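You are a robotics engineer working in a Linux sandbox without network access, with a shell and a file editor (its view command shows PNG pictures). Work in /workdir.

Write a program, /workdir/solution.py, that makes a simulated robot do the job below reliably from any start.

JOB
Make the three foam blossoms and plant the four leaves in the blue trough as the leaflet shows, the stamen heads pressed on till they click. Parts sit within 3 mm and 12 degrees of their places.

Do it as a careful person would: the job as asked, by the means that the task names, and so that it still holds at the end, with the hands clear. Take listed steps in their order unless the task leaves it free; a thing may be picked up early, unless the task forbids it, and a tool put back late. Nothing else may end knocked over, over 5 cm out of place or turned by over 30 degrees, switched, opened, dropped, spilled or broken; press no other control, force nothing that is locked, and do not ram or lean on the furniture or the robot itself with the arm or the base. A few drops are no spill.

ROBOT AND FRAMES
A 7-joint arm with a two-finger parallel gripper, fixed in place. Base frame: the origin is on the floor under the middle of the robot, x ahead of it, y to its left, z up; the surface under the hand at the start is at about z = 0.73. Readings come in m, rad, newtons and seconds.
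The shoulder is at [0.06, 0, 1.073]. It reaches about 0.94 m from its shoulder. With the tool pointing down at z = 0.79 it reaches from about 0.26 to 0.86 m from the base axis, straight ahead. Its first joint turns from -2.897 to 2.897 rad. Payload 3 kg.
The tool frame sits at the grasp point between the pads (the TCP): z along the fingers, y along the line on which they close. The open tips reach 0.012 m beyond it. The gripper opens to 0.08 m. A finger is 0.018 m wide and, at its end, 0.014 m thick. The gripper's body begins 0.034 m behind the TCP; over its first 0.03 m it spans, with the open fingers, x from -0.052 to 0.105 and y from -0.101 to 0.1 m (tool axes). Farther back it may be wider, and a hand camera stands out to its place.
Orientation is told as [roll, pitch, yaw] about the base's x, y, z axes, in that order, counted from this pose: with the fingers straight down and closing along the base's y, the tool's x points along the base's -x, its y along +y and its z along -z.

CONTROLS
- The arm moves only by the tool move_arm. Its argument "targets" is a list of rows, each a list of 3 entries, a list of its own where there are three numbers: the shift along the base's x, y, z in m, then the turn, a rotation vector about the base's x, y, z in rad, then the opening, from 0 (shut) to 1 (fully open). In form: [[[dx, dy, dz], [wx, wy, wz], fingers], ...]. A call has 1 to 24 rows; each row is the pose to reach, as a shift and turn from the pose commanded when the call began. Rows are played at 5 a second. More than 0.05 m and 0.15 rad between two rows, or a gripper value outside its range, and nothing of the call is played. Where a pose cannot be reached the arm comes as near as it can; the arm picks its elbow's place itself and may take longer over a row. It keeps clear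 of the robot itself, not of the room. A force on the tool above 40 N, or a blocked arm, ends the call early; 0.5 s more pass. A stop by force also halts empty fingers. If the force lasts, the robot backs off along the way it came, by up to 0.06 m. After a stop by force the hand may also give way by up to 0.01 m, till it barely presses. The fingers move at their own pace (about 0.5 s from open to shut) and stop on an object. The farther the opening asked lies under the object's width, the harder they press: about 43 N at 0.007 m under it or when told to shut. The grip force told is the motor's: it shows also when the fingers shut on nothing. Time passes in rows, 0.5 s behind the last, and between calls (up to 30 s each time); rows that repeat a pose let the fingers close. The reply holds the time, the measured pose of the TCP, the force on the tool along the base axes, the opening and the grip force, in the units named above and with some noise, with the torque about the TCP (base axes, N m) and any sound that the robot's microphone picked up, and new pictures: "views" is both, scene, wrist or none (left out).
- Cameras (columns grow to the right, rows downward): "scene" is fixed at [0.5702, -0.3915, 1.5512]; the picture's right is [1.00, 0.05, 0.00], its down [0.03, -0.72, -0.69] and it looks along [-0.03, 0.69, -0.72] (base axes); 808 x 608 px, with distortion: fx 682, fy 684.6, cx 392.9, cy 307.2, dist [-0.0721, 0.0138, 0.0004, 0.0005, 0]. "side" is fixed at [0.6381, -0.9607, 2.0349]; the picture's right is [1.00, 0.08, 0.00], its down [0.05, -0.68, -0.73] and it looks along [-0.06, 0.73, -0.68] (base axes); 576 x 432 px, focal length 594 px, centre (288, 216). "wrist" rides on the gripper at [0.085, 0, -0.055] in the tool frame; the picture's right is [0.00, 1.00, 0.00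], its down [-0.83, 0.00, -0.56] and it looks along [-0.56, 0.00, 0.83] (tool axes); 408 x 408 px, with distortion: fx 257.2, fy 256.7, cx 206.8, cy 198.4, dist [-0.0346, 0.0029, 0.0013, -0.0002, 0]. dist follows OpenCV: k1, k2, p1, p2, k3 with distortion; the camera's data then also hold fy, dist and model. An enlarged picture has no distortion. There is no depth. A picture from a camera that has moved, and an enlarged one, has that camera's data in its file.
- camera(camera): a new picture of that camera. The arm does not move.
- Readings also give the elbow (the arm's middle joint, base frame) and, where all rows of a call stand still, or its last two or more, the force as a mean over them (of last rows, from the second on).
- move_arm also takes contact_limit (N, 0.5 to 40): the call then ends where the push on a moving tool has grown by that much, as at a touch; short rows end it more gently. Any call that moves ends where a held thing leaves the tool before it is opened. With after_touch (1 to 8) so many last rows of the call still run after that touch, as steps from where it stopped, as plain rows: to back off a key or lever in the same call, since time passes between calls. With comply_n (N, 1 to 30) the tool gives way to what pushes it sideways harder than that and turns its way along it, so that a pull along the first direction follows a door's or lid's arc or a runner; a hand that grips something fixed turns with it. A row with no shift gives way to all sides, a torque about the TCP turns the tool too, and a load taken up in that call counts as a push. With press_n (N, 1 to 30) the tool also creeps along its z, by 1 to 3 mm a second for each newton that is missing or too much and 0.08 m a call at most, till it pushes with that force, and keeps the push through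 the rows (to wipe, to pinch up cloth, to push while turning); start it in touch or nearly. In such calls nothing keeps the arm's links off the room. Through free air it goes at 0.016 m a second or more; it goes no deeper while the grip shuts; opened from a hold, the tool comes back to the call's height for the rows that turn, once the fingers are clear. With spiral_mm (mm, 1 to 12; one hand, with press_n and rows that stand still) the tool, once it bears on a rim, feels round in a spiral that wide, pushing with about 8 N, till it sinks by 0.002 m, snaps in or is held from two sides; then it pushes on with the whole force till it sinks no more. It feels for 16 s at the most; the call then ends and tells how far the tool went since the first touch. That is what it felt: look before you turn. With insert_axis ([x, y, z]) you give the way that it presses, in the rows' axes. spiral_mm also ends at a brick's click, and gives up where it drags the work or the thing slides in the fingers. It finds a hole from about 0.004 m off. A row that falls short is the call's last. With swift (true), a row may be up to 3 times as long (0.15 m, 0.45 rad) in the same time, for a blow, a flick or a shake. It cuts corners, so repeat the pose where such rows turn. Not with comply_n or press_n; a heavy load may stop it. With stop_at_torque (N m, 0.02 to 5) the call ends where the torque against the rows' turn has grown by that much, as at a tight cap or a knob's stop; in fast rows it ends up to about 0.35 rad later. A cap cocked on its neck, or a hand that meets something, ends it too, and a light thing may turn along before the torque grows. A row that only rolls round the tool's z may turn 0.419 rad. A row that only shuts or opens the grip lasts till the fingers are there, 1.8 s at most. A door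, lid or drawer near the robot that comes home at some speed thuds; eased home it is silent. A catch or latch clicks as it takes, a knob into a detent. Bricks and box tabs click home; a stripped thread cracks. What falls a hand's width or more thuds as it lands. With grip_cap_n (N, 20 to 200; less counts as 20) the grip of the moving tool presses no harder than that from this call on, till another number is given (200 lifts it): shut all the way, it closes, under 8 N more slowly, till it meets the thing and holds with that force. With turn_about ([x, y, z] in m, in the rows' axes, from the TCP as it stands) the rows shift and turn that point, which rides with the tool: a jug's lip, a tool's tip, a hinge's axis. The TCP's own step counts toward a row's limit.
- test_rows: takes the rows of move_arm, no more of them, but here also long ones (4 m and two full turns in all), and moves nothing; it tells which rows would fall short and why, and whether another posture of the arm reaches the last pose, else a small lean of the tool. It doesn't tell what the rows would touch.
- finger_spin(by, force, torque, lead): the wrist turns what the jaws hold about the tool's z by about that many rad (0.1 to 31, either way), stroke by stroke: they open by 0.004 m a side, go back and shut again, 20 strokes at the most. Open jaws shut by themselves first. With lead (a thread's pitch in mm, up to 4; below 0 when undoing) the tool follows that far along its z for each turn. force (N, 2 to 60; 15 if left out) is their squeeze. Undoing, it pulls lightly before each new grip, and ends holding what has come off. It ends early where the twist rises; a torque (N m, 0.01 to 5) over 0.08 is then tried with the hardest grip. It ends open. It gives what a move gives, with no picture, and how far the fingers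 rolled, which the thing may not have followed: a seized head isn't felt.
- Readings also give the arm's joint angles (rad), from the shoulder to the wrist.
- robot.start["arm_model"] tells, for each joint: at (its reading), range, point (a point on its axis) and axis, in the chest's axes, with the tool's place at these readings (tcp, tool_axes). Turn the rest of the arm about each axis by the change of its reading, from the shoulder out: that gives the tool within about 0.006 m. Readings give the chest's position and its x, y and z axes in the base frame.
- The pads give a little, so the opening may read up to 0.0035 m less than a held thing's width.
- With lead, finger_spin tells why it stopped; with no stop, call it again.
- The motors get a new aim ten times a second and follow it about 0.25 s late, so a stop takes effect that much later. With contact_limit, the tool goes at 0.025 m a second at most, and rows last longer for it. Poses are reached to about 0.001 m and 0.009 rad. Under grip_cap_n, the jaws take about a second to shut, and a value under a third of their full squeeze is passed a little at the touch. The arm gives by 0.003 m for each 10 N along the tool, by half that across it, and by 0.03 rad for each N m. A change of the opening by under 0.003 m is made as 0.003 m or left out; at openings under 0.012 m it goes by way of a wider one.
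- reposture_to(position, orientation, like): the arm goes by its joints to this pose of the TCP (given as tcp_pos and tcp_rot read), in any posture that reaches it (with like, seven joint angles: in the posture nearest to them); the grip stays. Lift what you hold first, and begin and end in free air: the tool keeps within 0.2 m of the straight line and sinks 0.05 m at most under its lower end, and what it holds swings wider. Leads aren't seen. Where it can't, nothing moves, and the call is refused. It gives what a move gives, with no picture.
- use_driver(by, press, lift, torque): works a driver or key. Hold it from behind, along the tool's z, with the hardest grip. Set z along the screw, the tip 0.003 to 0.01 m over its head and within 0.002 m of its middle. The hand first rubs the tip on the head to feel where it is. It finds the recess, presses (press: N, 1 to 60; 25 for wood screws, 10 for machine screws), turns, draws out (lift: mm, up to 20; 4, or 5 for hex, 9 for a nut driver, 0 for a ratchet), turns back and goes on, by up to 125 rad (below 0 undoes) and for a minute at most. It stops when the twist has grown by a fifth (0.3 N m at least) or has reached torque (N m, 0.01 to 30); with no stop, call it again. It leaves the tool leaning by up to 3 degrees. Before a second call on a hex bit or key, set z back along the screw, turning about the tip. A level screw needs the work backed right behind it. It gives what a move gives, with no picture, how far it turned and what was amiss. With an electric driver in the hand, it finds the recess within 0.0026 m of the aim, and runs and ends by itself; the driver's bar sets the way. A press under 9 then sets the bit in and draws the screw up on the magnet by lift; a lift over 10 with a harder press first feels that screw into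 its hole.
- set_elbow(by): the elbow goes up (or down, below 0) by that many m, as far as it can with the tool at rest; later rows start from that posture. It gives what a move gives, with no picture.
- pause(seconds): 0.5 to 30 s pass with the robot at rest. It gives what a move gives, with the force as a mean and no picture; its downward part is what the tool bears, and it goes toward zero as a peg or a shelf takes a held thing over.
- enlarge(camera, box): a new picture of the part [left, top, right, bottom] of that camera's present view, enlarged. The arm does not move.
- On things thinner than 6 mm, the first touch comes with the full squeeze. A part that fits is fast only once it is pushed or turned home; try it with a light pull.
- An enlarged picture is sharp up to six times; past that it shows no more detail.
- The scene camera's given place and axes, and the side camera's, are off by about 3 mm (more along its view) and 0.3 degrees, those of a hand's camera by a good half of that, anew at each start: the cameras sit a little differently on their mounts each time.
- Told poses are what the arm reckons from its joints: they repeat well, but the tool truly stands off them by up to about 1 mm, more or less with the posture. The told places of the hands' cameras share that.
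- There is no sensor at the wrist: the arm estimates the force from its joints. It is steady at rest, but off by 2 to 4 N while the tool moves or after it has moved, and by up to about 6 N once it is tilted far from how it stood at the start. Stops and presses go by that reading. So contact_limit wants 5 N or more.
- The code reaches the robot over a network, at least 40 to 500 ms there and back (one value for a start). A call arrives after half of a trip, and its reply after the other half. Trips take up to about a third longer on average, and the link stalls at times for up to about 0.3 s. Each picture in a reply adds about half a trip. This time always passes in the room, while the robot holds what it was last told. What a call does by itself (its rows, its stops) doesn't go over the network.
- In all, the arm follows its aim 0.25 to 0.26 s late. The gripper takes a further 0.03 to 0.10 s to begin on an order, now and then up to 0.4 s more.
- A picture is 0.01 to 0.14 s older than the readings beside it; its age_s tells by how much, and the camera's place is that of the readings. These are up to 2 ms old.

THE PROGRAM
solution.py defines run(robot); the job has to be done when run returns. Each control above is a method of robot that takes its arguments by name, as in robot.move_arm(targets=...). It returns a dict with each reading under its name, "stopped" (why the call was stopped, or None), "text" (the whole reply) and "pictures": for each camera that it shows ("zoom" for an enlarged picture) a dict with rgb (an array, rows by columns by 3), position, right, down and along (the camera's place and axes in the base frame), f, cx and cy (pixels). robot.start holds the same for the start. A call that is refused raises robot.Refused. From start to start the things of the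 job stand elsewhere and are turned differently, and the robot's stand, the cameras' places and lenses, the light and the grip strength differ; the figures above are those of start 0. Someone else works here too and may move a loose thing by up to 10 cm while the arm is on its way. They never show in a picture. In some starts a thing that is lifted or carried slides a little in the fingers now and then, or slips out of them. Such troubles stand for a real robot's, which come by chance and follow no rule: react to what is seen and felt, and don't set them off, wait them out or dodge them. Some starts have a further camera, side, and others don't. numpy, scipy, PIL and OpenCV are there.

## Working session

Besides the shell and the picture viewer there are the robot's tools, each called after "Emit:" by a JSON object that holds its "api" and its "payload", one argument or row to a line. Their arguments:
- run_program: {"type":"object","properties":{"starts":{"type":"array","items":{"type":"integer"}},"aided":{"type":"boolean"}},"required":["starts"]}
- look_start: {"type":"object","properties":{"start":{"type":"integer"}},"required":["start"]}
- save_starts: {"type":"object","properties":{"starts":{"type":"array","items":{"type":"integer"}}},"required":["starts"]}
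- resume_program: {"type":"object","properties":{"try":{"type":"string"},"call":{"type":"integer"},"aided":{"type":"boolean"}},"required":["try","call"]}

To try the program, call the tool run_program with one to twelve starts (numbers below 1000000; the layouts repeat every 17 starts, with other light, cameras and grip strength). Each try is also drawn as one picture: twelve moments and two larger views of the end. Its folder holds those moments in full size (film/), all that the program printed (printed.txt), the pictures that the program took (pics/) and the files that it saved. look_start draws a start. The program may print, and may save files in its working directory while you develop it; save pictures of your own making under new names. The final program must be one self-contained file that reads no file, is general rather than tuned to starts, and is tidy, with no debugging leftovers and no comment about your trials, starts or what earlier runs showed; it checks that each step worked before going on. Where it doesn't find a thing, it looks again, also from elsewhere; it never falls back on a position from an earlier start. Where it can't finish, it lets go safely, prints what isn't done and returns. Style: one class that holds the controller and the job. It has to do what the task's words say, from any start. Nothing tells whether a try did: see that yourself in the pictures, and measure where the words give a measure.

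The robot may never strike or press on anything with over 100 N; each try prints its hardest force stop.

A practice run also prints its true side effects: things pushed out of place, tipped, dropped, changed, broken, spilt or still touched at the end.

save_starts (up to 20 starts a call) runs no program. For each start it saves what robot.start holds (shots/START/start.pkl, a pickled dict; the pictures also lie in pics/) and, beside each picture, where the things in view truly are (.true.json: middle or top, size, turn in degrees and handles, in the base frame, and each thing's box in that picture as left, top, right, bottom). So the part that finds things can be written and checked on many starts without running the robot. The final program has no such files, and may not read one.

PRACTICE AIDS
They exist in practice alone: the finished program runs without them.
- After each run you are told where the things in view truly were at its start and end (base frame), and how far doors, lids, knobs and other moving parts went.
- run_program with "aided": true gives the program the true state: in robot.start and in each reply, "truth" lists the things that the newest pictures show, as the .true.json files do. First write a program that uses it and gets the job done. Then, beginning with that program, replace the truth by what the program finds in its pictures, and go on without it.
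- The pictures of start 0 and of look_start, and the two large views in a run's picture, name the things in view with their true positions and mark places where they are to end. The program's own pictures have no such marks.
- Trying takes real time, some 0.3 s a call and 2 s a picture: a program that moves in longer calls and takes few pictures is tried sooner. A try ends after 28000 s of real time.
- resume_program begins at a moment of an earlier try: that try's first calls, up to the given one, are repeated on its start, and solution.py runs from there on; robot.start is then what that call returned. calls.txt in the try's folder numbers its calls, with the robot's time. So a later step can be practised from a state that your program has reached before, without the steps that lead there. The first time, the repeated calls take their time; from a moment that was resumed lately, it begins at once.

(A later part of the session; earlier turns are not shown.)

```bash
cd /workdir && cat src/j_grasp.py src/q_job.py
```

```text
# ---------------------------------------------------------------- ways to hold the parts (mm and degrees)

PAD = box_corners(FINGER[0])[:, ::2]


def pinches(sides, leans, pasts, lows):
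    """Tool poses in a part's frame that close across its axis, each with the camera on either hand: coming from a
    side, leaning so far off the axis, the pads reaching so far past the axis and so low along it."""
    side, lean, past, low = [a.ravel() for a in np.meshgrid(sides, leans, pasts, lows)]
    tools, rounds = np.tile(np.eye(4), (2, len(side), 1, 1))
    tools[:, :3, :3] = Rotation.from_rotvec(np.outer(np.radians(lean), [0, 1, 0])).as_matrix() @ POINTING_DOWN[:3, :3]
    tools[:, :3:2, 3] = np.column_stack([-past, low]) * MM - (tools[:, :3:2, :3:2] @ PAD.T).min(2)
    rounds[:, :3, :3] = Rotation.from_rotvec(np.outer(np.radians(side), UP)).as_matrix()
    return np.concatenate([rounds @ tools, rounds @ tools @ spin(180)])


def grasp_set(tools, cost, width, grip, spread):
    """Grasps of a place that wide, with the opening that holds it and the one with which the hand comes and goes."""
    return [Record(tools=tools, cost=cost + np.zeros(len(tools)), width=width * MM, grip=grip * MM, spread=spread * MM)]


def shank_grasps(span, width, grip, spread, lows):
    """Grasps of a round shank between two heights; the more of it lies on the pads, the better."""
    tools = pinches(range(0, 360, 10), range(0, 181, 10), (2.2, 3.4, 4.8, 8), lows)
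    axis = carried(inverse(tools), np.outer(np.arange(*span, 0.5) * MM, UP))
    axis[..., 1] = 7 * MM
    covered = (np.clip(-box_gap(axis, FINGER[0]) / (4 * MM), 0, 1) ** 2).sum(1) / 2
    return grasp_set(tools[covered > 0.7], 5 / (0.7 + covered[covered > 0.7]), width, grip, spread)


def stalk_grasps():
    """Grasps of the leaf's shank with which the fingers keep off the blade even as they sink into the foam."""
    grasps = joined(shank_grasps((0, 17), 12, 0, 21, (-17, -14, -11, -9.6, -8.4, -7.2, -5, -3, 1, 3, 6)))
    points = mesh([blade("leaf")], 1).points
    root = points[np.abs(points[:, 0] - 7.5 * MM) < 2.6 * MM]
    return [chosen(grasps, points_gap(grasps.tools, 6.3 * MM, 0.012, root) > 0)]


def blade_grasps():
    """Grasps of the leaf by the faces of its blade, from all round."""
    tools = [pose(np.array([radius, 0, height]) * MM) @ turn([0, -np.radians(slope), 0]) @ spin(side)
             @ turn([np.pi / 2, 0, 0]) @ pose(UP * (past * MM - PAD_TIP)) @ spin(flip)
             for radius, height, slope in ((17, 19, 23), (27, 22.5, 16), (37, 24.5, 8)) for side in range(0, 360, 10)
             for past in (-2, 2) for flip in (0, 180)]
    return grasp_set(np.array(tools), 1, 1.5, 0, 16)


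def rough_grasps(kind, T):
    """Pinches at any slant with the part's widest places on the pads: good enough to move it where there is room."""
    points = MODELS[kind].hull
    turns = np.array([spin(yaw) @ POINTING_DOWN @ turn([roll, pitch, 0]) for yaw in range(0, 360, 10)
                      for roll in np.linspace(-0.36, 0.36, 7) for pitch in np.linspace(-0.75, 0.75, 11)])
    tools = inverse(pose(axes=T[:3, :3])) @ turns
    local = points @ tools[:, :3, :3]
    ends = [np.average(local, 1, np.exp(side * local[..., 1:2] / (0.4 * MM)) * np.ones(3)) for side in (-1, 1)]
    span, middle = np.abs(ends[1] - ends[0]) / MM, (ends[0] + ends[1]) / 2
    skew, grasps = np.hypot(span[:, 0], span[:, 2]) / span[:, 1], []
    for aside in (-6, -3, 0, 3, 6):
        for past in (1.5, 2.5, 4, 6):
            margin = np.minimum(PAD_HALF / MM - abs(aside) - span[:, 0] / 2, past - span[:, 2] / 2)
            good = (margin > 0) & (skew < 0.5)
            placed = tools[good]
            placed[:, :3, 3] = np.einsum("nij,nj->ni", placed[:, :3, :3], middle[good] + [aside * MM, 0, past * MM - PAD_TIP])
            width = span[good, 1] + 0.8
            grasps += grasp_set(placed, 4 * skew[good] + 3 / (1 + margin[good]), width, 0.86 * width, width + 6)
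    return joined(grasps)


def slanted(grasps):
    """The grasps with the pads set askew and the fingers less open: the part comes into line as they close."""
    pivot = pose(UP * 0.008)
    return joined([Record(tools=grasps.tools @ pivot @ turn([roll, 0, yaw]) @ inverse(pivot), grip=grasps.grip,
                          cost=grasps.cost + 1 + 3 * np.hypot(roll, yaw), width=grasps.width + 0.012 * np.hypot(roll, yaw),
                          spread=grasps.width + 0.016 * np.hypot(roll, yaw) + 5 * MM)
                   for roll in (-0.4, 0, 0.4) for yaw in (-0.4, 0, 0.4)])


def rim_grasps(side, low, width, grip, aside=0.0):
    """Grasps of a layer by its rim: upright, and, for one that lies on its face, from its back."""
    grasps = []
    for lean, height in [(lean, low - lean / 12) for lean in (0, 9, 18, 27)] + [(180, -5), (168, -7), (156, -8)]:
        past = (PAD_HALF * abs(np.cos(np.radians(lean))) + 0.006 * np.sin(np.radians(lean))) / MM
        tools = np.concatenate([pinches(np.arange(5) * 72 + side + half, lean, past + sign * aside, height + up)
                                for half, sign in ((0, -1), (180, 1)) for up in (0, 1.5)])
        for roll in (0, -9, 9):
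            cost = (min(lean, 180 - lean) / 22) ** 2 + abs(roll) / 8 + 0.1 * (tools[:, 2, 3] - tools[:, 2, 3].min()) / MM
            grasps += grasp_set(tools @ pose(UP * 0.005) @ turn([np.radians(roll), 0, 0]) @ pose(UP * -0.005), cost,
                                width, grip, 1.05 * width + 10)
    return grasps


def joined(grasps):
    return Record(**{name: np.concatenate([np.resize(getattr(each, name), (len(each.tools), *shape)) for each in grasps])
                     for name, shape in dict(tools=(4, 4), cost=(), width=(), grip=(), spread=()).items()})


def chosen(grasps, index):
    return Record(**{name: values[index] for name, values in vars(grasps).items()})


def rated(grasps, cost):
    """The grasps with a further cost, less those for which it is endless."""
    return chosen(Record(**{**vars(grasps), "cost": grasps.cost + cost}), np.isfinite(cost))


def clear_of(kind, grasps):
    """Those grasps with which the fingers keep off the rest of the part as they come and as they close."""
    points, gaps = spread_out(MODELS[kind].points, 200), [[]]
    for first in range(0, len(grasps.cost), 500):
        some = chosen(grasps, slice(first, first + 500))
        closed = np.maximum(some.width + 2 * MM, 5.5 * MM)
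        gaps.append(np.min([points_gap(some.tools @ pose(UP * -back), some.spread if back else closed, some.spread, points)
                            for back in (0, 0.012, 0.024)], 0))
    gap = np.concatenate(gaps)
    return rated(grasps, np.where(gap > 0, np.maximum(0, 1 - gap / MM), np.inf))


GRASPS = dict(
    calyx=joined(rim_grasps(0, 3.2, 32.6, 26.5, 1)), large=joined(rim_grasps(90, 4, 56.5, 47)),
    medium=joined(rim_grasps(90, 6, 47, 39)), small=joined(rim_grasps(90, 7, 38.3, 31)),
    leaf=clear_of("leaf", joined(stalk_grasps() + blade_grasps())),
    head=joined(shank_grasps((11, 23), 17, 14.8, 25, (0, 3, 6, 9, 11))))


def lean_cost(arm, tools):
    """A first, quick rating of the tool's poses: upright is best; out of reach or in the table won't do."""
    lean = np.degrees(np.arccos(np.clip(-tools[:, 2, 2], -1, 1)))
    ends = carried(tools, np.array([(-PAD_HALF, 0, PAD_TIP), (PAD_HALF, 0, PAD_TIP), (0.1, 0, -0.05)]))
    return np.where((lean < 90) & within_reach(arm, tools) & (room_gap(ends).min(1) > 0), (lean / 60) ** 2, np.inf)


def backed_off(tools, share=1.0):
    """The poses drawn back along the fingers: twice as far if these lie low, as then a leaf's blade may rest on them."""
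    out = np.array(tools)
    out[..., :3, 3] -= out[..., :3, 2] * share * APPROACH * (1 + (out[..., 2:3, 2] > -0.5))
    return out


def crowding_cost(tools, spread, fixed, loose):
    """Rates the room that the open hand has at the poses, and on its way out along the fingers."""
    cost = np.zeros(len(tools))
    for share, wanted in ((0, 0.5), (0.17, 2.5), (0.5, 4), (1, 6)):
        index = np.flatnonzero(np.isfinite(cost))
        if not len(index):
            break
        out = backed_off(tools[index], share)
        gap, brush = hand_gap(out, spread[index], fixed) / MM, nearby_gap(out, spread[index], loose) / MM
        cost[index] += np.where((gap > 0.3) & (brush > -5),
                                np.maximum(0, 1 - gap / wanted) + np.maximum(0, 1 - brush / 3) ** 2, np.inf)
    return cost


# ---------------------------------------------------------------- where the parts go

APPROACH, HOVER = 35 * MM, 9 * MM
SEATS = dict(calyx=0, large=11.9, medium=18.5, small=25.3, head=32.5)
# How high over its seat a part may be let go (mm), the best first.
RELEASES = dict(leaf=(0,), calyx=(1.5, 4, 7), large=(3, 6, 9), medium=(3, 6, 9), small=(3, 6, 8), head=(1.6,))
# How a part may be laid down, and what that costs. A layer let go on its edge drops on its back.
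RESTS = dict(leaf=[(turn([side * np.radians(tilt), 0, 0]) @ spin(side * roll), cost) for side in (-1, 1)
                   for tilt, roll, cost in ((90, 20, 0), (90, 5, 2), (110, 10, 3), (130, 10, 4), (65, 15, 3))],
             head=[(turn([0, 1.48, 0]) @ spin(roll), 0) for roll in range(0, 360, 20)],
             **dict.fromkeys(LAYERS, [(np.eye(4), 0)] + [(turn([0, tilt, 0]) @ spin(roll), 2 + 2 * tilt)
                                                         for tilt in (0.9, 1.25, 1.5) for roll in range(0, 72, 18)]))


def make_slots():
    """The places of all parts, in the leaflet's order. The left leaf is the last, as its hole is the best stand."""
    slots = [Record(kind="leaf", name=f"leaf {k + 1}", mouth=0.0,
                    pose=pose(np.r_[HOLES[k], 0] * MM) @ spin(LEAF_HEADINGS[k])) for k in (3, 2, 1, 0)]
    return slots + [Record(kind=kind, name=f"{NAMES[kind]} of blossom {k + 1}", mouth=(z + PIN_LENGTH) * MM,
                           pose=pose(np.array([x, y, z + SEATS[kind]]) * MM) @ spin(LAYER_HEADINGS.get(kind, 0)))
                    for kind in SEATS for k, (x, y, z) in enumerate(STEMS)]


def make_target(T, cost, role, mouth):
    """A pose in which to let a part go, the way out from there, and how far along it the part comes to the mouth."""
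    return Record(pose=T, cost=cost, role=role, rise=max(0.0, mouth - T[2, 3]), way=UP if role == "rest" else T[:3, 2])


def home_targets(slot, trough):
    mouth = slot.mouth + (LEAF_PIN if slot.kind == "leaf" else 0)
    return [make_target(shifted(trough @ slot.pose, UP * height * MM) @ spin(yaw), 0.4 * k, "home", mouth)
            for k, height in enumerate(RELEASES[slot.kind]) for yaw in range(0, 360, max(20, SYMMETRY[slot.kind]))]


def stand_targets(trough):
    """A leaf stuck into a hole, if need be leaning; best turned so that it can be taken again from above."""
    targets, above = [], pinches(180, 0, 3.6, 6)
    for place in (pose(np.r_[hole, 0] * MM) @ spin(yaw) for hole in HOLES for yaw in range(0, 360, 20)):
        cramped = hand_gap(place @ above, 0.021, STEM_POINTS).max() < 3 * MM
        targets += [make_target(trough @ place @ turn(bearing(side * 110 + 90) * np.radians(tilt)),
                                2 + 3 * cramped + (tilt / 10) ** 2, "stand", LEAF_PIN)
                    for tilt, side in [(0, 1)] + [(tilt, side) for tilt in (5, 9, 12, 16) for side in (-1, 1)]]
    return targets


def stand_lifts(targets, tools):
    """For each pair of a target and a grasp, how far a leaf must stay out of a stand for the pads to clear the soil."""
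    tips = np.array([(side * PAD_HALF, aside * 0.017, PAD_TIP) for side in (-1, 1) for aside in (-1, 1)])
    lifts = np.maximum(0.5 * MM, MM - carried(tools, tips)[..., 2].min(1)).reshape(len(targets), -1)
    return (lifts * np.array([[target.role == "stand"] for target in targets])).ravel()


def rest_targets(kind, spots):
    targets = []
    for rest, cost in RESTS[kind]:
        points = apply(rest, MODELS[kind].hull)
        resting = shifted(rest, -np.r_[points[:, :2].mean(0), points[:, 2].min()])
        targets += [make_target(pose(spot + UP * drop * MM) @ spin(yaw) @ resting, 15 + cost + 0.3 * k + drop / 2, "rest", -1)
                    for k, spot in enumerate(spots) for yaw in range(0, 360, 60) for drop in (1.2, 5)]
    return targets

    # ------------------------------------------------------------ planning

    def free_spots(self, near):
        """A few clear places on the mat, away from all that is tall, and in easy reach."""
        spots = np.array([(x, y, MAT[2, 1]) for x in np.arange(-0.37, 0.34, 0.02) for y in np.arange(-0.14, 0.09, 0.02)])
        spots, points = spots[support_height(spots) == MAT[2, 1]], np.concatenate([EDGES, self.things()])
        low, tall = [cKDTree(some[:, :2]).query(spots[:, :2])[0] for some in (points, points[points[:, 2] > -0.01])]
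        reach = np.linalg.norm((spots - self.arm.points[0])[:, :2], axis=1)
        cost = (np.maximum(0, 0.05 - low) * 100 + np.maximum(0, 0.11 - tall) * 40 + np.maximum(0.08, np.abs(reach - 0.58)) * 12
                + np.linalg.norm(spots - near, axis=1))
        best = []
        for _ in range(3):
            best.append(spots[cost.argmin()])
            cost += np.linalg.norm(spots - best[-1], axis=1) < 0.07
        return best

    def targets(self, slot, part):
        """The poses in which the part might be let go: in its place, or where it can be taken better."""
        others = cKDTree(np.concatenate([self.fixed_points(), self.loose_points(part)]))
        aside = rest_targets(part.kind, part.spots) + (stand_targets(self.trough) if part.kind == "leaf" else [])
        return home_targets(slot, self.trough) + [
            target for target in aside if others.query(part_points(part, target.pose))[0].min() > 0.008]

    def reach_costs(self, tools):
        """Postures for the poses, and their costs; the hand must also get away from there, upwards and backwards."""
        postures, cost = self.best_postures(tools, self.things())
        for away in (shifted(tools, UP * 0.045), backed_off(tools)):
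            after, reached = solve(self.arm, away, postures, 10)
            cost += np.where(reached & (np.abs(after - postures).max(1) < 0.6), strain(self.arm, after) / 2, np.inf)
        return postures, cost

    def best_placing(self, part, grasps, targets):
        """The cheapest pair of a grasp and a target, with the arm's postures for taking and for setting down."""
        count, best = len(grasps.cost), Record(cost=np.inf)
        tools = (np.array([target.pose for target in targets])[:, None] @ grasps.tools).reshape(-1, 4, 4)
        lifts = stand_lifts(targets, tools)
        tools[:, :3, 3] += lifts[:, None] * np.repeat([target.way for target in targets], count, 0)
        cost = np.add.outer([target.cost for target in targets], grasps.cost).ravel() + lean_cost(self.arm, tools)
        cost += np.where(lifts < 0.0105, 0.04 * (lifts / MM) ** 2, np.inf)
        order, fixed, loose = np.argsort(cost)[:np.isfinite(cost).sum()], self.fixed_points(), self.loose_points(part)
        first, taking = np.tile(self.posture, (count, 1)), np.full(count, 0 if part is self.held else np.nan)
        for batch in np.array_split(order, len(order) // 150 + 1):
            if not len(batch) or cost[batch[0]] > best.cost - 0.8:
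                break
            batch = batch[~np.isinf(taking[batch % count])]
            cost[batch] += crowding_cost(tools[batch], grasps.spread[batch % count], fixed, loose)
            batch = batch[np.argsort(cost[batch])[:min(50, np.sum(cost[batch] < best.cost))]]
            if not len(batch):
                continue
            new = np.unique(batch[np.isnan(taking[batch % count])] % count)
            if len(new):
                first[new], taking[new] = self.reach_costs(part.pose @ grasps.tools[new])
            last, setting = self.reach_costs(tools[batch])
            total = cost[batch] + taking[batch % count] + setting
            if total.min() < best.cost:
                pair = batch[total.argmin()]
                target, grasp = Record(**vars(targets[pair // count])), pair % count
                target.pose, target.rise = shifted(target.pose, target.way * lifts[pair]), target.rise - lifts[pair]
                best = Record(cost=total.min(), grasp=chosen(grasps, grasp), target=target, first=first[grasp],
                              last=last[total.argmin()])
        return best if best.cost < np.inf else None

    def possible(self, part, grasps):
        """Those of the grasps for which there is room."""
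        lift = UP * np.clip(-room_gap(apply(part.pose, MODELS[part.kind].vertices)).min(), -MM, MM)
        grasps = rated(grasps, lean_cost(self.arm, shifted(part.pose, lift) @ grasps.tools))
        return rated(grasps, crowding_cost(shifted(part.pose, lift) @ grasps.tools, grasps.spread, self.fixed_points(),
                                           self.loose_points(part)))

    def plan(self, part, slot):
        """The grasp that takes the part farthest towards its place."""
        part.spots = self.free_spots(middle_of(part))
        targets = self.targets(slot, part)
        placing = self.best_placing(part, self.possible(part, GRASPS[part.kind]), targets)
        if not placing:
            if part.kind == "leaf":
                grasps = clear_of("leaf", self.possible(part, slanted(GRASPS["leaf"])))
            else:
                grasps = self.possible(part, rough_grasps(part.kind, part.pose))
            placing = self.best_placing(part, chosen(grasps, np.argsort(grasps.cost)[:600]),
                                        [target for target in targets if target.role == "rest"])
        if not placing:
            raise Trouble(f"no way to take the {NAMES[part.kind]}")
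        return placing
```

```bash
cd /workdir && cat src/a_geom.py src/b_kit.py src/c_view.py src/d_fit.py
```

```text
"""Builds the foam blossom kit: leaves, calyxes, petal layers and stamen heads, in the leaflet's order."""
from types import SimpleNamespace as Record

import cv2
import numpy as np
from scipy.ndimage import distance_transform_edt
from scipy.spatial import cKDTree
from scipy.spatial.transform import Rotation

MM = 0.001
UP = np.array([0.0, 0.0, 1.0])


# ---------------------------------------------------------------- poses (4 x 4 matrices)

def unit(v):
    v = np.asarray(v, float)
    return v / np.maximum(np.linalg.norm(v, axis=-1, keepdims=True), 1e-12)


def pose(position=(0, 0, 0), axes=np.eye(3)):
    T = np.eye(4)
    T[:3, :3], T[:3, 3] = axes, position
    return T


def turn(vector):
    return pose(axes=cv2.Rodrigues(np.asarray(vector, float))[0])


def spin(degrees):
    return turn(UP * np.radians(degrees))


def shifted(T, shift):
    return pose(shift) @ T


def nudged(T, step):
    """T shifted by step[:3] and turned about its own origin by step[3:6], in the outer frame."""
    return pose(T[:3, 3] + step[:3], turn(step[3:6])[:3, :3] @ T[:3, :3])


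def inverse(T):
    return np.linalg.inv(T)


def apply(T, points):
    return np.asarray(points, float) @ T[:3, :3].T + T[:3, 3]


def rotation_between(A, B):
    return Rotation.from_matrix(B[:3, :3] @ A[:3, :3].T).as_rotvec()


def distance(A, B):
    return float(np.linalg.norm(A[:3, 3] - B[:3, 3]))


def angle(a, b):
    return float(np.degrees(np.arccos(np.clip(unit(a) @ unit(b), -1, 1))))


def heading(v):
    return float(np.degrees(np.arctan2(v[1], v[0])))


def bearing(degrees):
    return np.array([np.cos(np.radians(degrees)), np.sin(np.radians(degrees)), 0.0])


def levelled(T, height):
    """T set upright at that height."""
    return pose(np.r_[T[:2, 3], height]) @ spin(heading(T[:3, 0]))


def wrapped(degrees, period=360.0):
    return (degrees + period / 2) % period - period / 2


def frame(z, x):
    """Axes with the given z, and x as near to the given one as can be."""
    z = unit(z)
    y = unit(np.cross(z, x))
    return np.column_stack([np.cross(y, z), y, z])


# ---------------------------------------------------------------- meshes (built in mm)

def grid_faces(rows, columns, closed):
    i, j = np.meshgrid(np.arange(rows - 1), np.arange(columns - (not closed)), indexing="ij")
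    a, b = (i * columns + j).ravel(), (i * columns + (j + 1) % columns).ravel()
    return np.concatenate([np.column_stack([a, b, b + columns]), np.column_stack([a, b + columns, a + columns])])


def surface(points, closed=False):
    points = np.asarray(points, float)
    return points.reshape(-1, 3), grid_faces(*points.shape[:2], closed)


def lathe(profile, at=(0, 0), sides=20):
    """The solid of revolution of (radius, height) pairs."""
    a = np.linspace(0, 2 * np.pi, sides, endpoint=False)
    rings = [np.column_stack([at[0] + max(r, 0.01) * np.cos(a), at[1] + max(r, 0.01) * np.sin(a), z + 0 * a])
             for r, z in profile]
    return surface(rings, closed=True)


def spread_out(points, count):
    """So many of the points, as far apart as may be."""
    chosen, apart = [], np.linalg.norm(points - points.mean(0), axis=1) + 1
    for _ in range(count):
        chosen.append(points[apart.argmax()])
        apart = np.minimum(apart, np.linalg.norm(points - chosen[-1], axis=1))
    return np.array(chosen)


def mesh(pieces, spacing, crease=35):
    """Joins pieces, and lays sample points along all edges that could show as a contour."""
    starts = np.cumsum([0] + [len(v) for v, _ in pieces])
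    vertices = np.concatenate([v for v, _ in pieces]) * MM
    faces = np.concatenate([f + s for (_, f), s in zip(pieces, starts)])
    corners = vertices[faces]
    normals = unit(np.cross(corners[:, 1] - corners[:, 0], corners[:, 2] - corners[:, 0]) * 1e9)
    sides = {}
    for index, face in enumerate(faces):
        for k in range(3):
            sides.setdefault(tuple(sorted((face[k], face[k - 1]))), []).append(index)
    ends, beside = np.array(list(sides)), np.array([(f[0], f[-1]) for f in sides.values()])
    bend = np.sum(normals[beside[:, 0]] * normals[beside[:, 1]], 1)
    sharp = (beside[:, 0] == beside[:, 1]) | (bend < np.cos(np.radians(crease)))
    length = np.linalg.norm(vertices[ends[:, 1]] - vertices[ends[:, 0]], axis=1) / MM
    count = np.ceil(length / spacing).astype(int) * (length > 0.1) * (sharp | (bend < 0.99999))
    edge = np.repeat(np.arange(len(ends)), count)
    share = np.concatenate([(np.arange(n) + 0.5) / n for n in count if n])[:, None]
    first, second = vertices[ends[edge, 0]], vertices[ends[edge, 1]]
    points = first + (second - first) * share
    return Record(vertices=vertices, faces=faces, normals=normals, points=points, tangents=unit(second - first),
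                  beside=beside[edge], sharp=sharp[edge], hull=spread_out(points, 120),
                  middle=(vertices.min(0) + vertices.max(0)) / 2)


# ---------------------------------------------------------------- the kit (mm)
# The trough's frame: origin in the middle of the soil, x along it to the right, y towards the leaflet.

HOLES = ((-125, -30), (-45, -30), (45, -30), (125, -30))
LEAF_HEADINGS = (-145, -105, -75, -35)
STEMS = ((-95, 22, 30), (0, 22, 48), (95, 22, 30))
PIN_LENGTH, LEAF_PIN = 40.3, 16 * MM
LAYERS = ("calyx", "large", "medium", "small")
NAMES = dict(leaf="leaf", calyx="calyx", large="large petal layer", medium="medium petal layer",
             small="small petal layer", head="stamen head")
LAYER_HEADINGS = dict(calyx=0, large=0, medium=36, small=0)
HUBS = dict(calyx=(7.55, 11.8), large=(6.2, 7.2), medium=(6.2, 7.2), small=(6.2, 7.2))
# A blade: its thickness, its cupping, and along its rib the radius, the height and the half width.
BLADES = dict(
    calyx=(0.6, 0.19, [(5.3, 9.7, 3.5), (7.1, 9.8, 4.5), (8.9, 9.7, 4.7), (11.2, 9.4, 4.0), (13.6, 9.0, 2.7),
                       (15.3, 8.6, 1.5), (16.5, 8.3, 0.6), (17.1, 8.1, 0.1)]),
    large=(0.95, 0.1, [(5.0, 1.3, 2.5), (9.3, 1.3, 6.5), (13.6, 1.8, 8.3), (19.2, 3.2, 10.1), (24.4, 5.8, 10.6),
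                       (27.6, 8.7, 8.4), (29.3, 11.1, 5.0), (30.0, 12.3, 0.6)]),
    medium=(0.95, 0.1, [(3.9, 0.9, 2.5), (8.0, 1.2, 5.3), (12.0, 1.9, 7.0), (17.1, 3.7, 8.8), (21.4, 6.9, 8.8),
                        (23.7, 10.3, 6.7), (24.5, 12.9, 4.1), (24.6, 14.2, 0.6)]),
    small=(0.95, 0.12, [(3.6, 1.1, 2.0), (7.2, 1.1, 4.3), (10.8, 2.0, 5.8), (15.0, 4.5, 7.3), (18.1, 8.2, 6.9),
                        (19.6, 11.5, 5.1), (20.0, 14.0, 3.2), (20.1, 15.2, 0.4)]),
    leaf=(0.8, 0.16, [(1.1, 9.5, 2.5), (8.3, 14.1, 9.1), (15.9, 17.8, 12.9), (26.6, 21.6, 13.6), (37.7, 23.8, 10.2),
                      (46.2, 24.4, 5.9), (51.9, 24.2, 2.3), (54.7, 24.0, 0.3)]))


def blade(kind, degrees=0):
    thickness, cupping, stations = BLADES[kind]
    radius, height, half = np.array(stations).T[:, :, None]
    slope = np.arctan2(np.gradient(height, axis=0), np.gradient(radius, axis=0))
    across = np.array([-1, -0.5, 0, 0.5, 1, 1, 0.5, 0, -0.5, -1])
    lift = cupping * half * across ** 2 + np.repeat([0.5, -0.5], 5) * thickness
    points = np.dstack([radius - np.sin(slope) * lift, half * across, height + np.cos(slope) * lift])
    return surface(apply(spin(degrees), points), closed=True)


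def part_mesh(kind):
    if kind == "leaf":
        return mesh([lathe([(0, -16), (1.55, -16), (3, -14), (3, 0), (6, 0), (6, 17), (4, 20), (0, 20)], sides=16),
                     blade(kind)], 1.5)
    if kind == "head":
        return mesh([lathe([(2.2, 1), (3.2, 0), (5.6, 0), (6.1, 0.5), (6.1, 8.2), (5.6, 10.9), (4.9, 10.9),
                            (7.6, 21), (7.2, 22.6), (3.6, 24), (0, 24.7)])], 1.0)
    radius, height = HUBS[kind]
    hub = lathe([(2.18, 0), (radius, 0), (radius, height), (2.18, height), (2.18, 0)])
    return mesh([hub] + [blade(kind, 72 * k) for k in range(5)], 1.5)


def trough_mesh():
    def outline(length, width, radius, z):
        return [(sx * (length - radius) + radius * np.cos(a), sy * (width - radius) + radius * np.sin(a), z)
                for k, (sx, sy) in enumerate([(1, 1), (-1, 1), (-1, -1), (1, -1)])
                for a in (np.linspace(0, 1, 5) + k) * np.pi / 2]
    pieces = [surface([outline(147, 50, 12, -40), outline(147, 50, 12, 0), outline(142.8, 45.8, 7.9, 0)], closed=True),
              surface([outline(142.8, 45.8, 7.9, -0.01), outline(0.04, 0.04, 0.02, -0.01)], closed=True)]
    pieces += [lathe([(5.25, 0), (3.2, 0)], hole, 16) for hole in HOLES]
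    return mesh(pieces + stem_pieces(), 3)


def stem_pieces():
    return [lathe([(2.9, 0), (2.9, z - 5), (5.6, z), (1.75, z), (1.75, z + PIN_LENGTH - 2), (0.4, z + PIN_LENGTH)],
                  (x, y), 12) for x, y, z in STEMS]


MODELS = {kind: part_mesh(kind) for kind in LAYERS + ("leaf", "head")}
MODELS.update(trough=trough_mesh(), stems=mesh(stem_pieces(), 1))


# ---------------------------------------------------------------- pictures

def make_view(picture):
    """A picture as a pinhole view, with its colours in Lab."""
    rgb = np.ascontiguousarray(picture["rgb"])
    focal = np.array([picture["f"], picture.get("fy", picture["f"])], float)
    centre = np.array([picture["cx"], picture["cy"]], float) - 0.5
    if "dist" in picture:
        matrix = np.array([[focal[0], 0, centre[0]], [0, focal[1], centre[1]], [0, 0, 1]])
        maps = cv2.initUndistortRectifyMap(matrix, np.array(picture["dist"], float), None, matrix,
                                           rgb.shape[1::-1], cv2.CV_32FC1)
        rgb = cv2.remap(rgb, *maps, cv2.INTER_CUBIC, borderMode=cv2.BORDER_REPLICATE)
    axes = Rotation.from_matrix(np.column_stack([picture[k] for k in ("right", "down", "along")])).as_matrix()
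    told = pose(picture["position"], axes)
    lab = cv2.cvtColor(cv2.GaussianBlur(rgb.astype(np.float32) / 255, (0, 0), 0.7), cv2.COLOR_RGB2Lab)
    return Record(rgb=rgb, lab=lab, focal=focal, centre=centre, told=told, eye=told, size=np.array(rgb.shape[1::-1]),
                  screens=[], covered=np.zeros(rgb.shape[:2], np.uint8))


def pixels(view, points, eye=None):
    eye = view.eye if eye is None else eye
    local = (np.asarray(points, float) - eye[:3, 3]) @ eye[:3, :3]
    return local[..., :2] / np.maximum(local[..., 2:], 1e-3) * view.focal + view.centre


def rays(view, uv):
    flat = (np.asarray(uv, float) - view.centre) / view.focal
    return unit(np.concatenate([flat, np.ones_like(flat[..., :1])], -1) @ view.eye[:3, :3].T)


def at_height(view, uv, z):
    ray = rays(view, uv)
    return view.eye[:3, 3] + ray * (z - view.eye[2, 3]) / np.minimum(ray[..., 2:], -1e-3)


def sample(image, uv):
    flat = np.asarray(uv, np.float32).reshape(-1, 2)
    padded = np.resize(flat, (len(flat) // 512 + 1, 512, 2))
    values = cv2.remap(image, padded, None, cv2.INTER_LINEAR, borderMode=cv2.BORDER_REPLICATE)
    return values.reshape(-1, *image.shape[2:])[:len(flat)].reshape(*np.shape(uv)[:-1], *image.shape[2:])


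def in_picture(view, uv, margin=2):
    return np.all((uv >= margin) & (uv <= view.size - 1 - margin), -1)


def in_sight(view, points):
    """Whether each point lies in the picture, with none of the view's screens (a pose and boxes) before it."""
    uv = pixels(view, points)
    seen = in_picture(view, uv) & (sample(view.covered, uv) == 0)
    for T, solids in view.screens:
        seen &= ~screened(apply(inverse(T), view.eye[:3, 3]), apply(inverse(T), points), solids)
    return seen


def silhouette(view, model, T):
    mask = np.zeros(view.rgb.shape[:2], np.uint8)
    uv = np.clip(pixels(view, apply(T, model.vertices)), -2000, 3000)
    for triangle in np.round(uv[model.faces] * 8).astype(np.int32):
        cv2.fillConvexPoly(mask, triangle, 1, shift=3)
    return mask


def contour(view, model, T):
    """The model's sample points that show as edges: their numbers, pixels and normals in the picture."""
    eye = apply(inverse(T), view.eye[:3, 3])
    corners = model.vertices[model.faces] - eye
    facing = np.sum(model.normals * corners[:, 0], 1) < 0
    index = np.flatnonzero(model.sharp | (facing[model.beside[:, 0]] != facing[model.beside[:, 1]]))
    points = apply(T, model.points[index])
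    uv, keep = pixels(view, points), in_sight(view, points)
    index, uv = index[keep], uv[keep]
    sight = model.points[index] - eye
    walls = np.cross(corners, np.roll(corners, 1, 1))
    volume = np.sum(walls[:, 0] * corners[:, 1], 1)
    weights = np.einsum("pk,fck->cpf", sight, walls / np.where(np.abs(volume) < 1e-18, 1e-18, volume)[:, None, None],
                        optimize=True)
    nearer = 1 + 0.5 * MM / np.linalg.norm(sight, axis=1, keepdims=True)
    hidden = np.any((weights.min(0) > 1e-4) & (weights.sum(0) > nearer), 1)
    index, uv = index[~hidden], uv[~hidden]
    along = unit(pixels(view, apply(T, model.points[index] + model.tangents[index] * 1e-4)) - uv)
    return index, uv, np.column_stack([along[:, 1], -along[:, 0]])


def nearest_edges(view, uv, normals, reach):
    """How far along each normal the best colour edge lies (pixels), and how strong it is."""
    reach = int(np.ceil(reach))
    steps = np.arange(-reach - 2, reach + 3)
    line = uv[:, None] + steps[None, :, None] * normals[:, None]
    side = normals[:, None, ::-1] * [1.2, -1.2]
    colours = (sample(view.lab, line - side) + sample(view.lab, line) + sample(view.lab, line + side)) / 3
    slope = np.linalg.norm((colours[:, 2:] - colours[:, :-2]) * [0.7, 1, 1], axis=2)
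    middle = slope[:, 1:-1]
    peaks = (middle >= slope[:, :-2]) & (middle >= slope[:, 2:])
    merit = peaks * np.sqrt(middle) * np.exp(-0.5 * (steps[2:-2] / (0.6 * reach)) ** 2)
    best, rows = merit.argmax(1), np.arange(len(uv))
    before, peak, after = slope[rows, best], slope[rows, best + 1], slope[rows, best + 2]
    fraction = 0.5 * (before - after) / np.minimum(before - 2 * peak + after, -1e-6)
    return best - reach + np.clip(fraction, -0.5, 0.5), peak * peaks[rows, best]


# ---------------------------------------------------------------- fitting models to pictures

def squashed(T, axis, share):
    """T with the thing squeezed by that share along the axis, about its own origin."""
    return pose(T[:3, 3], (np.eye(3) - share * np.outer(axis, axis)) @ T[:3, :3])


def edge_equations(view, model, T, reach):
    """For each edge point seen: the point, its pixel's gradient, the miss in pixels and a weight."""
    index, uv, normals = contour(view, model, T)
    points = apply(T, model.points[index])
    if not len(index):
        return points, points, np.zeros(0), np.zeros(0), 1.0
    local = apply(inverse(view.eye), points)
    scaled = normals * view.focal / local[:, 2:]
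    gradient = np.column_stack([scaled, -np.sum(scaled * local[:, :2], 1) / local[:, 2]]) @ view.eye[:3, :3].T
    reach = max(2.0, reach * view.focal[0] / np.median(local[:, 2]))
    miss, strength = nearest_edges(view, uv, normals, reach)
    return points, gradient, miss, np.clip((strength - 1) / 8, 0, 1), reach


def robust_step(jacobian, miss, weight, scale, stiffness, offset):
    """Least squares that discounts stray edges, with a pull of offset + step towards nil."""
    step = np.zeros(jacobian.shape[1])
    for widen in (4, 2, 1.4, 1, 1, 1):
        trust = jacobian.T * (weight / (1 + ((miss - jacobian @ step) / (scale * widen)) ** 2))
        step = np.linalg.solve(trust @ jacobian + np.diag(stiffness), trust @ miss - stiffness * offset)
    return step


def refine(model, T, views, reaches=(3, 2, 1.2, 0.7, 0.5), shift=5.0, tilt=20.0, twist=20.0, axis=UP, squash=0.0,
           squash_doubt=1e-5):
    """Moves the model till its contours lie on the pictures' edges. Doubts and reaches are in mm and degrees;
    the shift's doubt may differ across and along the first view's line of sight."""
    doubt = np.r_[np.ones(3) * shift * MM, np.radians([tilt, tilt, twist]), squash_doubt]
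    offset, sight = np.zeros(7), frame(apply(T, model.middle) - views[0].eye[:3, 3], views[0].eye[:3, 0])
    for reach in reaches:
        rows = []
        for view in views:
            points, gradient, miss, weight, span = edge_equations(view, model, squashed(T, axis, squash), reach * MM)
            arm = points - T[:3, 3]
            jacobian = np.column_stack([gradient @ sight, np.cross(arm, gradient), -(gradient @ axis) * (arm @ axis)])
            rows.append((jacobian, miss, weight * 0.2, np.full(len(miss), max(0.5, span / 5))))
        step = robust_step(*map(np.concatenate, zip(*rows)), doubt ** -2.0, offset)
        offset += step
        T, squash = nudged(T, np.r_[sight @ step[:3], step[3:6]]), squash + step[6]
    return Record(pose=T, squash=squash, fit=edge_fit(model, squashed(T, axis, squash), views))


def edge_fit(model, T, views):
    """The share of the model's contour that lies on an edge."""
    hits = []
    for view in views:
        _, _, miss, weight, span = edge_equations(view, model, T, 0.7 * MM)
        hits.append((np.abs(miss) < 0.65 * span) * np.minimum(1, 3 * weight))
    hits = np.concatenate(hits)
    return float(hits.sum() / max(len(hits), 30))
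```

```bash
cd /workdir && cat src/e_find.py src/g_room.py src/h_parts.py
```

```text
# ---------------------------------------------------------------- finding the trough

SOIL_HEIGHT = 0.776


def from_above(view, T, bounds, cell):
    """The picture laid on the xy plane of T, within (left, right, near, far); rows run along y."""
    x, y = np.meshgrid(np.arange(*bounds[:2], cell), np.arange(*bounds[2:], cell))
    points = apply(T, np.dstack([x, y, 0 * x]))
    return sample(view.lab, pixels(view, points)), in_sight(view, points), points


def trough_guesses(view, height, count=4):
    """Poses at which the picture shows a bluish, light rim round darker, browner soil; the best first."""
    cell = 3 * MM
    lab, seen, points = from_above(view, pose(UP * height), (-0.3, 1.2, -1.2, 1.2), cell)
    rim_like = (0.5 * lab[..., 0] - lab[..., 1] - lab[..., 2]) * seen
    x, y = np.meshgrid(*[np.arange(-55, 56) * cell / MM] * 2)
    guesses = []
    for degrees in range(0, 180, 3):
        along, across = np.abs(apply(spin(-degrees), np.dstack([x, y, 0 * x]))[..., :2]).transpose(2, 0, 1)
        out = np.maximum(along - 145, across - 48)
        scores = []
        for side in ((along > across + 97), (along <= across + 97)):
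            rim, soil = side & (np.abs(out) < 3), side & (out < -5) & (out > -17)
            scores.append(cv2.filter2D(rim_like, -1, (rim / rim.sum() - soil / soil.sum()).astype(np.float32)))
        score = np.minimum(*scores) + scores[1]
        best = np.unravel_index(score.argmax(), score.shape)
        guesses.append((score[best], pose(points[best]) @ spin(degrees)))
    guesses.sort(key=lambda guess: -guess[0])
    return [T if T[:2, 1] @ T[:2, 3] > 0 else T @ spin(180) for _, T in guesses[:count]]


def spotted_trough(view, world):
    """The trough's best fit, in the base frame, anywhere in a view whose own frame stands at world."""
    view = Record(**{**vars(view), "eye": world @ view.eye, "screens": [(world @ T, box) for T, box in view.screens[:1]]})
    return max((refine(MODELS["trough"], T, [view], (12, 8, 5, 3, 2), shift=20, tilt=0.3, twist=5)
                for T in trough_guesses(view, SOIL_HEIGHT)), key=lambda fit: fit.fit)


def trough_near(view, T):
    """The trough's best fit in a view that has it roughly at T. Its rim's two edges are easily mixed up."""
    shifts = np.arange(-15, 16, 5) * MM
    return max((refine(MODELS["trough"], T @ pose((x, y, 0)), [view], (4, 3, 2, 1.2), shift=1.5, tilt=0.05, twist=1)
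                for x in shifts for y in shifts), key=lambda fit: fit.fit)


def calibrate(views, world, mount, reaches):
    """The trough's pose and the hand camera's true seat, from pictures of the trough."""
    doubt = np.array([30, 30, 30, 0.5, 0.5, 50, 2, 2, 2, 5, 5, 5]) * MM
    offset = np.zeros(12)
    for reach in reaches:
        rows = []
        for view in views:
            view.eye, view.screens = view.told @ mount, view.screens[:1]
            points, gradient, miss, weight, span = edge_equations(view, MODELS["trough"], world, reach * MM)
            axes = view.eye[:3, :3]
            jacobian = np.hstack([gradient, np.cross(points - world[:3, 3], gradient), -gradient @ axes,
                                  -np.cross(points - view.eye[:3, 3], gradient) @ axes])
            rows.append((jacobian, miss, weight * 0.2, np.full(len(miss), max(0.5, span / 5))))
        step = robust_step(*map(np.concatenate, zip(*rows)), doubt ** -2.0, offset)
        offset += step
        world, mount = nudged(world, step[:6]), mount @ nudged(np.eye(4), step[6:])
    return world, mount, edge_fit(MODELS["trough"], world, views)


def camera_seat(tools, cameras):
    """The told camera's pose in the tool's frame, and the steady offset between their told places."""
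    tools, cameras = np.array(tools), np.array(cameras)
    rows = np.concatenate([np.hstack([tool[:3, :3], np.eye(3)]) for tool in tools])
    seat, bias = np.linalg.lstsq(rows, (cameras - tools)[:, :3, 3].ravel(), rcond=None)[0].reshape(2, 3)
    return pose(seat, Rotation.from_matrix((inverse(tools) @ cameras)[:, :3, :3]).mean().as_matrix()), bias


# ---------------------------------------------------------------- room and hand as boxes (built in mm)

def boxes(*rows):
    """Boxes from rows of x, y and z ranges."""
    return np.array(rows, float).reshape(-1, 3, 2) * MM


def box_gap(points, box):
    gap = -np.inf
    for k in range(3):
        gap = np.maximum(gap, np.maximum(box[k, 0] - points[..., k], points[..., k] - box[k, 1]))
    return gap


def box_corners(box):
    return np.array(np.meshgrid(*box)).reshape(3, -1).T


def chain_points(corners, spacing):
    """Points along a line through the corners."""
    corners = np.array(corners, float)
    return np.concatenate([np.linspace(a, b, int(np.linalg.norm(b - a) / spacing) + 2)
                           for a, b in zip(corners, corners[1:])]) * MM


def top_edges(box, spacing):
    return chain_points(box_corners(box)[[1, 3, 7, 5, 1]] / MM, spacing)


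def screened(eye, points, solids):
    """Whether a box stands between the eye and each point."""
    sight = points - eye
    ends = (solids + [MM, -MM] - eye[..., None, :, None]) / np.where(sight == 0, 1e-9, sight)[..., None, :, None]
    near, far = ends.min(-1).max(-1), ends.max(-1).min(-1)
    return np.any((near < far) & (far > 0) & (near < 1), -1)


# The work place, in the trough's frame.
BENCH, MAT, TROUGH, RACK, *CLOTH, WALL = ROOM = boxes(
    (-617, 1500, -248, 450, -800, -46), (-420, 380, -190, 130, -60, -40), (-147, 147, -50, 50, -60, 0),
    (186, 214, -149, 90, -60, -22), (280, 345, 215, 290, -60, -22), (345, 400, 192, 260, -60, -24),
    (295, 490, 255, 420, -60, 20), (-2000, 2000, 440, 600, -800, 1500))
RACK_HOLES = ((200, -135), (200, -65), (200, 5), (200, 75))
PEGS = ((335, 20), (335, -50), (335, -120))
EDGES = np.concatenate([top_edges(MAT, 8), top_edges(RACK, 5)] + [top_edges(box, 15) for box in CLOTH]
                       + [chain_points([(x, y, -40), (x, y, -33)], 4) for x, y in PEGS])
# The leaflet leans back, and may stand more to the left or to the right: its frame is sheared, its middle always there.
SHEAR = np.array([[1, 0, 0, 0], [0, 1, 0.577, 0.151 - 0.577 * BENCH[2, 1]], [0, 0, 1, 0], [0, 0, 0, 1]])
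LEAFLET, LEAFLET_MIDDLE = boxes((-210, 210, 0, 200, -46, 211), (-180, 150, 0, 400, -60, 215))
MODELS["leaflet"] = mesh([surface(apply(SHEAR, box_corners(LEAFLET)[:4]).reshape(2, 2, 3) / MM)], 6)
STEM_POINTS = np.concatenate([chain_points([(x + side, y - side, 0), (x - side, y + side, z + PIN_LENGTH)], 4)
                              for x, y, z in STEMS for side in (-2, 2)])
TROUGH_POINTS = np.concatenate([STEM_POINTS, top_edges(TROUGH, 5)])
# In the tool's frame: a finger (y counted from its pad), and the rest of the hand.
FINGER = boxes((-8.75, 8.75, 0, 14, -5, 12), (-10, 10, 5, 20, -14, -5), (-11, 11, 10, 26, -34, -14))
PALM = boxes((-23, 23, -102, 102, -60, -34), (-29, 29, -102, 102, -110, -60), (-52, 0, -18, 18, -86, -45),
             (60, 108, -15, 15, -86, -47), (0, 90, -10, 10, -105, -62), (-46, 46, -100, 100, -155, -108))
HAND_CORNERS = np.concatenate([box_corners(box) for box in (*PALM, boxes((-9, 9, -54, 54, 0, 12))[0])])
POINTING_DOWN = pose(axes=np.diag([-1.0, 1.0, -1.0]))
PALM_MARGIN, ARM_MARGIN, PAD_TIP, PAD_HALF, FULL_OPENING = 5 * MM, 12 * MM, 12 * MM, 8.75 * MM, 80 * MM


def finger_boxes(opening):
    right = FINGER + np.array([0, opening / 2, 0])[:, None]
    left = right.copy()
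    left[:, 1] = -right[:, 1, ::-1]
    return np.concatenate([right, left])


def room_gap(points):
    return np.min([box_gap(points, box) for box in ROOM] + [0.85 * box_gap(apply(inverse(SHEAR), points), LEAFLET_MIDDLE)], 0)


def leaflet_ends(box):
    """Points of the leaflet's face to the left and right of its middle."""
    across = np.r_[np.arange(box[0, 0], LEAFLET_MIDDLE[0, 0], 0.013), np.arange(box[0, 1], LEAFLET_MIDDLE[0, 1], -0.013)]
    return apply(SHEAR, [(x, 0, z) for x in across for z in np.linspace(*box[2], 20)])


def support_height(points):
    """The height of what lies under each point."""
    return np.max([np.where(box_gap(points * [1, 1, 0] + UP * box[2, 0], box) <= 0, box[2, 1], BENCH[2, 1])
                   for box in (MAT, TROUGH, RACK)], 0)


def carried(tools, points):
    """Points of the tool's frame, for each of the tool's poses."""
    return points @ tools[:, :3, :3].transpose(0, 2, 1) + tools[:, None, :3, 3]


def points_gap(tools, narrow, wide, points):
    """How far the hand keeps from the points, at each pose and any opening from narrow to wide."""
    if not len(points):
        return np.ones(len(tools))
    local = ((points - tools[:, None, :3, 3]) @ tools[:, :3, :3]).astype(np.float32)
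    local[..., 1] = np.abs(local[..., 1])
    gaps = [box_gap(local, box).min(1) - PALM_MARGIN for box in PALM]
    narrow, wide = np.reshape(narrow, (-1, 1)) / 2, np.reshape(wide, (-1, 1)) / 2
    local[..., 1] -= np.clip(local[..., 1] - 7 * MM, narrow, wide)
    return np.min(gaps + [box_gap(local, box).min(1) for box in FINGER], 0)


def nearby_gap(tools, opening, points):
    """As points_gap, for many poses and points: those far from the hand are left out."""
    gap, opening = np.ones(len(tools)), np.broadcast_to(opening, len(tools))
    for first in range(0, len(tools), 30):
        batch = slice(first, first + 30)
        hull = carried(tools[batch], HAND_CORNERS).reshape(-1, 3)
        near = points[box_gap(points, np.column_stack([hull.min(0), hull.max(0)])) < 0.03]
        gap[batch] = points_gap(tools[batch], opening[batch], opening[batch], near)
    return gap


def hand_gap(tools, opening, things):
    """How far the hand keeps from the room and from the points of things, at each pose."""
    opening = np.broadcast_to(opening, len(tools))
    spread = opening[:, None, None] / 2 * tools[:, None, :3, 1]
    corners = np.concatenate([box_corners(box) for box in FINGER])
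    fingers = np.hstack([carried(tools, corners) + spread, carried(tools, corners * [1, -1, 1]) - spread])
    palm = carried(tools, np.concatenate([box_corners(box) for box in PALM]))
    gap = np.minimum(room_gap(fingers).min(1), room_gap(palm).min(1) - PALM_MARGIN)
    free = gap > -2 * MM
    gap[free] = np.minimum(gap[free], nearby_gap(tools[free], opening[free], np.concatenate([EDGES, things])))
    return gap


def arm_gap(arm, postures, things):
    """How far the forearm and the wrist keep from the room and from the points of things."""
    tools, points, axes = forward(arm, postures)
    elbow, wrist = points[:, 3], points[:, 4]
    balls = np.stack([elbow + (wrist - elbow) * share for share in (0, 0.25, 0.5, 0.75, 1)]
                     + [wrist + side * 0.065 * axes[:, 5] for side in (-1, 1)]
                     + [tools[:, :3, 3] - back * tools[:, :3, 2] for back in (0.252, 0.207, 0.162)], 1)
    radii = np.array([90, 75, 70, 70, 62, 55, 55, 55, 60, 52]) * MM
    nearest = cKDTree(things).query(balls)[0]
    return (np.minimum(room_gap(balls), nearest) - radii).min(1) - ARM_MARGIN


# ---------------------------------------------------------------- telling parts from what they lie on

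BACKDROP_TINTS = np.array([(0.2, -0.32), (0.06, 0.03), (0.23, -0.26), (-0.06, 0.04), (0.04, -0.03)])


def backdrop(view):
    """What each pixel would show without the parts: 0 hidden or unknown, 1 wood, 2 mat, 3 soil, 4 trough, 5 floor."""
    uv = np.dstack(np.meshgrid(*[np.arange(0.5, n, 2) for n in view.size]))
    eye, bench, mat, soil = view.eye[:3, 3], *[at_height(view, uv, box[2, 1]) for box in (BENCH, MAT, TROUGH)]
    label = np.where(bench[..., 1] < BENCH[1, 0], 5, 1)
    label[box_gap(mat, MAT) < 1e-6] = 2
    label[screened(eye, bench, ROOM[3:4] + [-MM, MM])] = 1
    to_trough = inverse(view.screens[1][0])
    label[screened(apply(to_trough, eye), apply(to_trough, bench), ROOM[2:3] + [-MM, MM])] = 4
    label[box_gap(apply(to_trough, soil) * [1, 1, 0] - 0.01 * UP, TROUGH) < -4.2 * MM] = 3
    for T, solids in (view.screens[-1], (np.eye(4), ROOM[4:])):
        label[screened(apply(inverse(T), eye), apply(inverse(T), bench), solids + [-3 * MM, 3 * MM])] = 0
    label[np.abs(bench[..., 0] + 0.02) > 0.592] = 0
    return cv2.resize(label.astype(np.uint8), tuple(view.size), interpolation=cv2.INTER_NEAREST)


def hand_mask(view):
    mask, (T, solids) = np.zeros(view.rgb.shape[:2], np.uint8), view.screens[0]
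    for box in solids[:2 * len(FINGER)] + [-2 * MM, 2 * MM]:
        cv2.fillConvexPoly(mask, cv2.convexHull(pixels(view, apply(T, box_corners(box))).astype(np.int32)), 1)
    return mask > 0


def tints(view):
    """Red and blue against green, as logarithms: these change little with shade."""
    logs = np.log(cv2.GaussianBlur(view.rgb.astype(np.float32), (0, 0), 0.9) + 6)
    return logs[..., ::2] - logs[..., 1:2]


def foreground(view, known):
    """The pixels that differ from the backdrop, and those of which nothing can be told, as at known things."""
    label, tint, green = backdrop(view), tints(view), view.rgb[..., 1].astype(np.float32)
    grain = np.linalg.norm(at_height(view, view.centre, MAT[2, 1]) - view.eye[:3, 3]) / view.focal[0] / MM
    blind = (label == 0) | hand_mask(view)
    for model, T in known:
        if in_picture(view, pixels(view, apply(T, model.vertices))).any():
            blind |= cv2.dilate(silhouette(view, model, T), disc(1.5 / grain)) > 0
    odd, borders = np.full(label.shape, 9.0), np.zeros(label.shape)
    for k, usual in enumerate(BACKDROP_TINTS, 1):
        plain = (label == k) & (np.linalg.norm(tint - usual, axis=2) < 0.22) & ~blind
        typical = np.median(np.vstack([tint[plain], np.tile(usual, (200, 1))]), 0)
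        way = typical - usual
        share = np.clip((tint - usual) @ way / (way @ way + 1e-6), 0.6 * (np.linalg.norm(way) < 0.09), 1)
        differs = np.linalg.norm(tint - usual - share[..., None] * way, axis=2)
        if k == 1:
            paler = cv2.morphologyEx(cv2.blur(view.rgb[..., 2], (3, 3)), cv2.MORPH_TOPHAT, disc(11 / grain)) > 18
            differs = np.where(view.rgb[..., 0] > 250, np.maximum(paler & (tint[..., 1] > -0.2), -0.36 - tint[..., 1]), differs)
        if k == 2 and plain.any():
            differs[green > 2.3 * np.median(green[plain])] = 1
        near = cv2.dilate((label == k).astype(np.uint8), disc(2.5 / grain)) > 0
        odd, borders = np.where(near, np.minimum(odd, differs), odd), borders + near
    mask = ((odd > np.where(borders > 1, 0.17, 0.12)) & ~blind).astype(np.uint8)
    mask = cv2.morphologyEx(mask, cv2.MORPH_OPEN, disc(0.7 / grain))
    return cv2.morphologyEx(mask, cv2.MORPH_CLOSE, disc(1.0 / grain)) > 0, blind


def disc(radius):
    return cv2.getStructuringElement(cv2.MORPH_ELLIPSE, (2 * max(1, int(round(radius))) + 1,) * 2)
```

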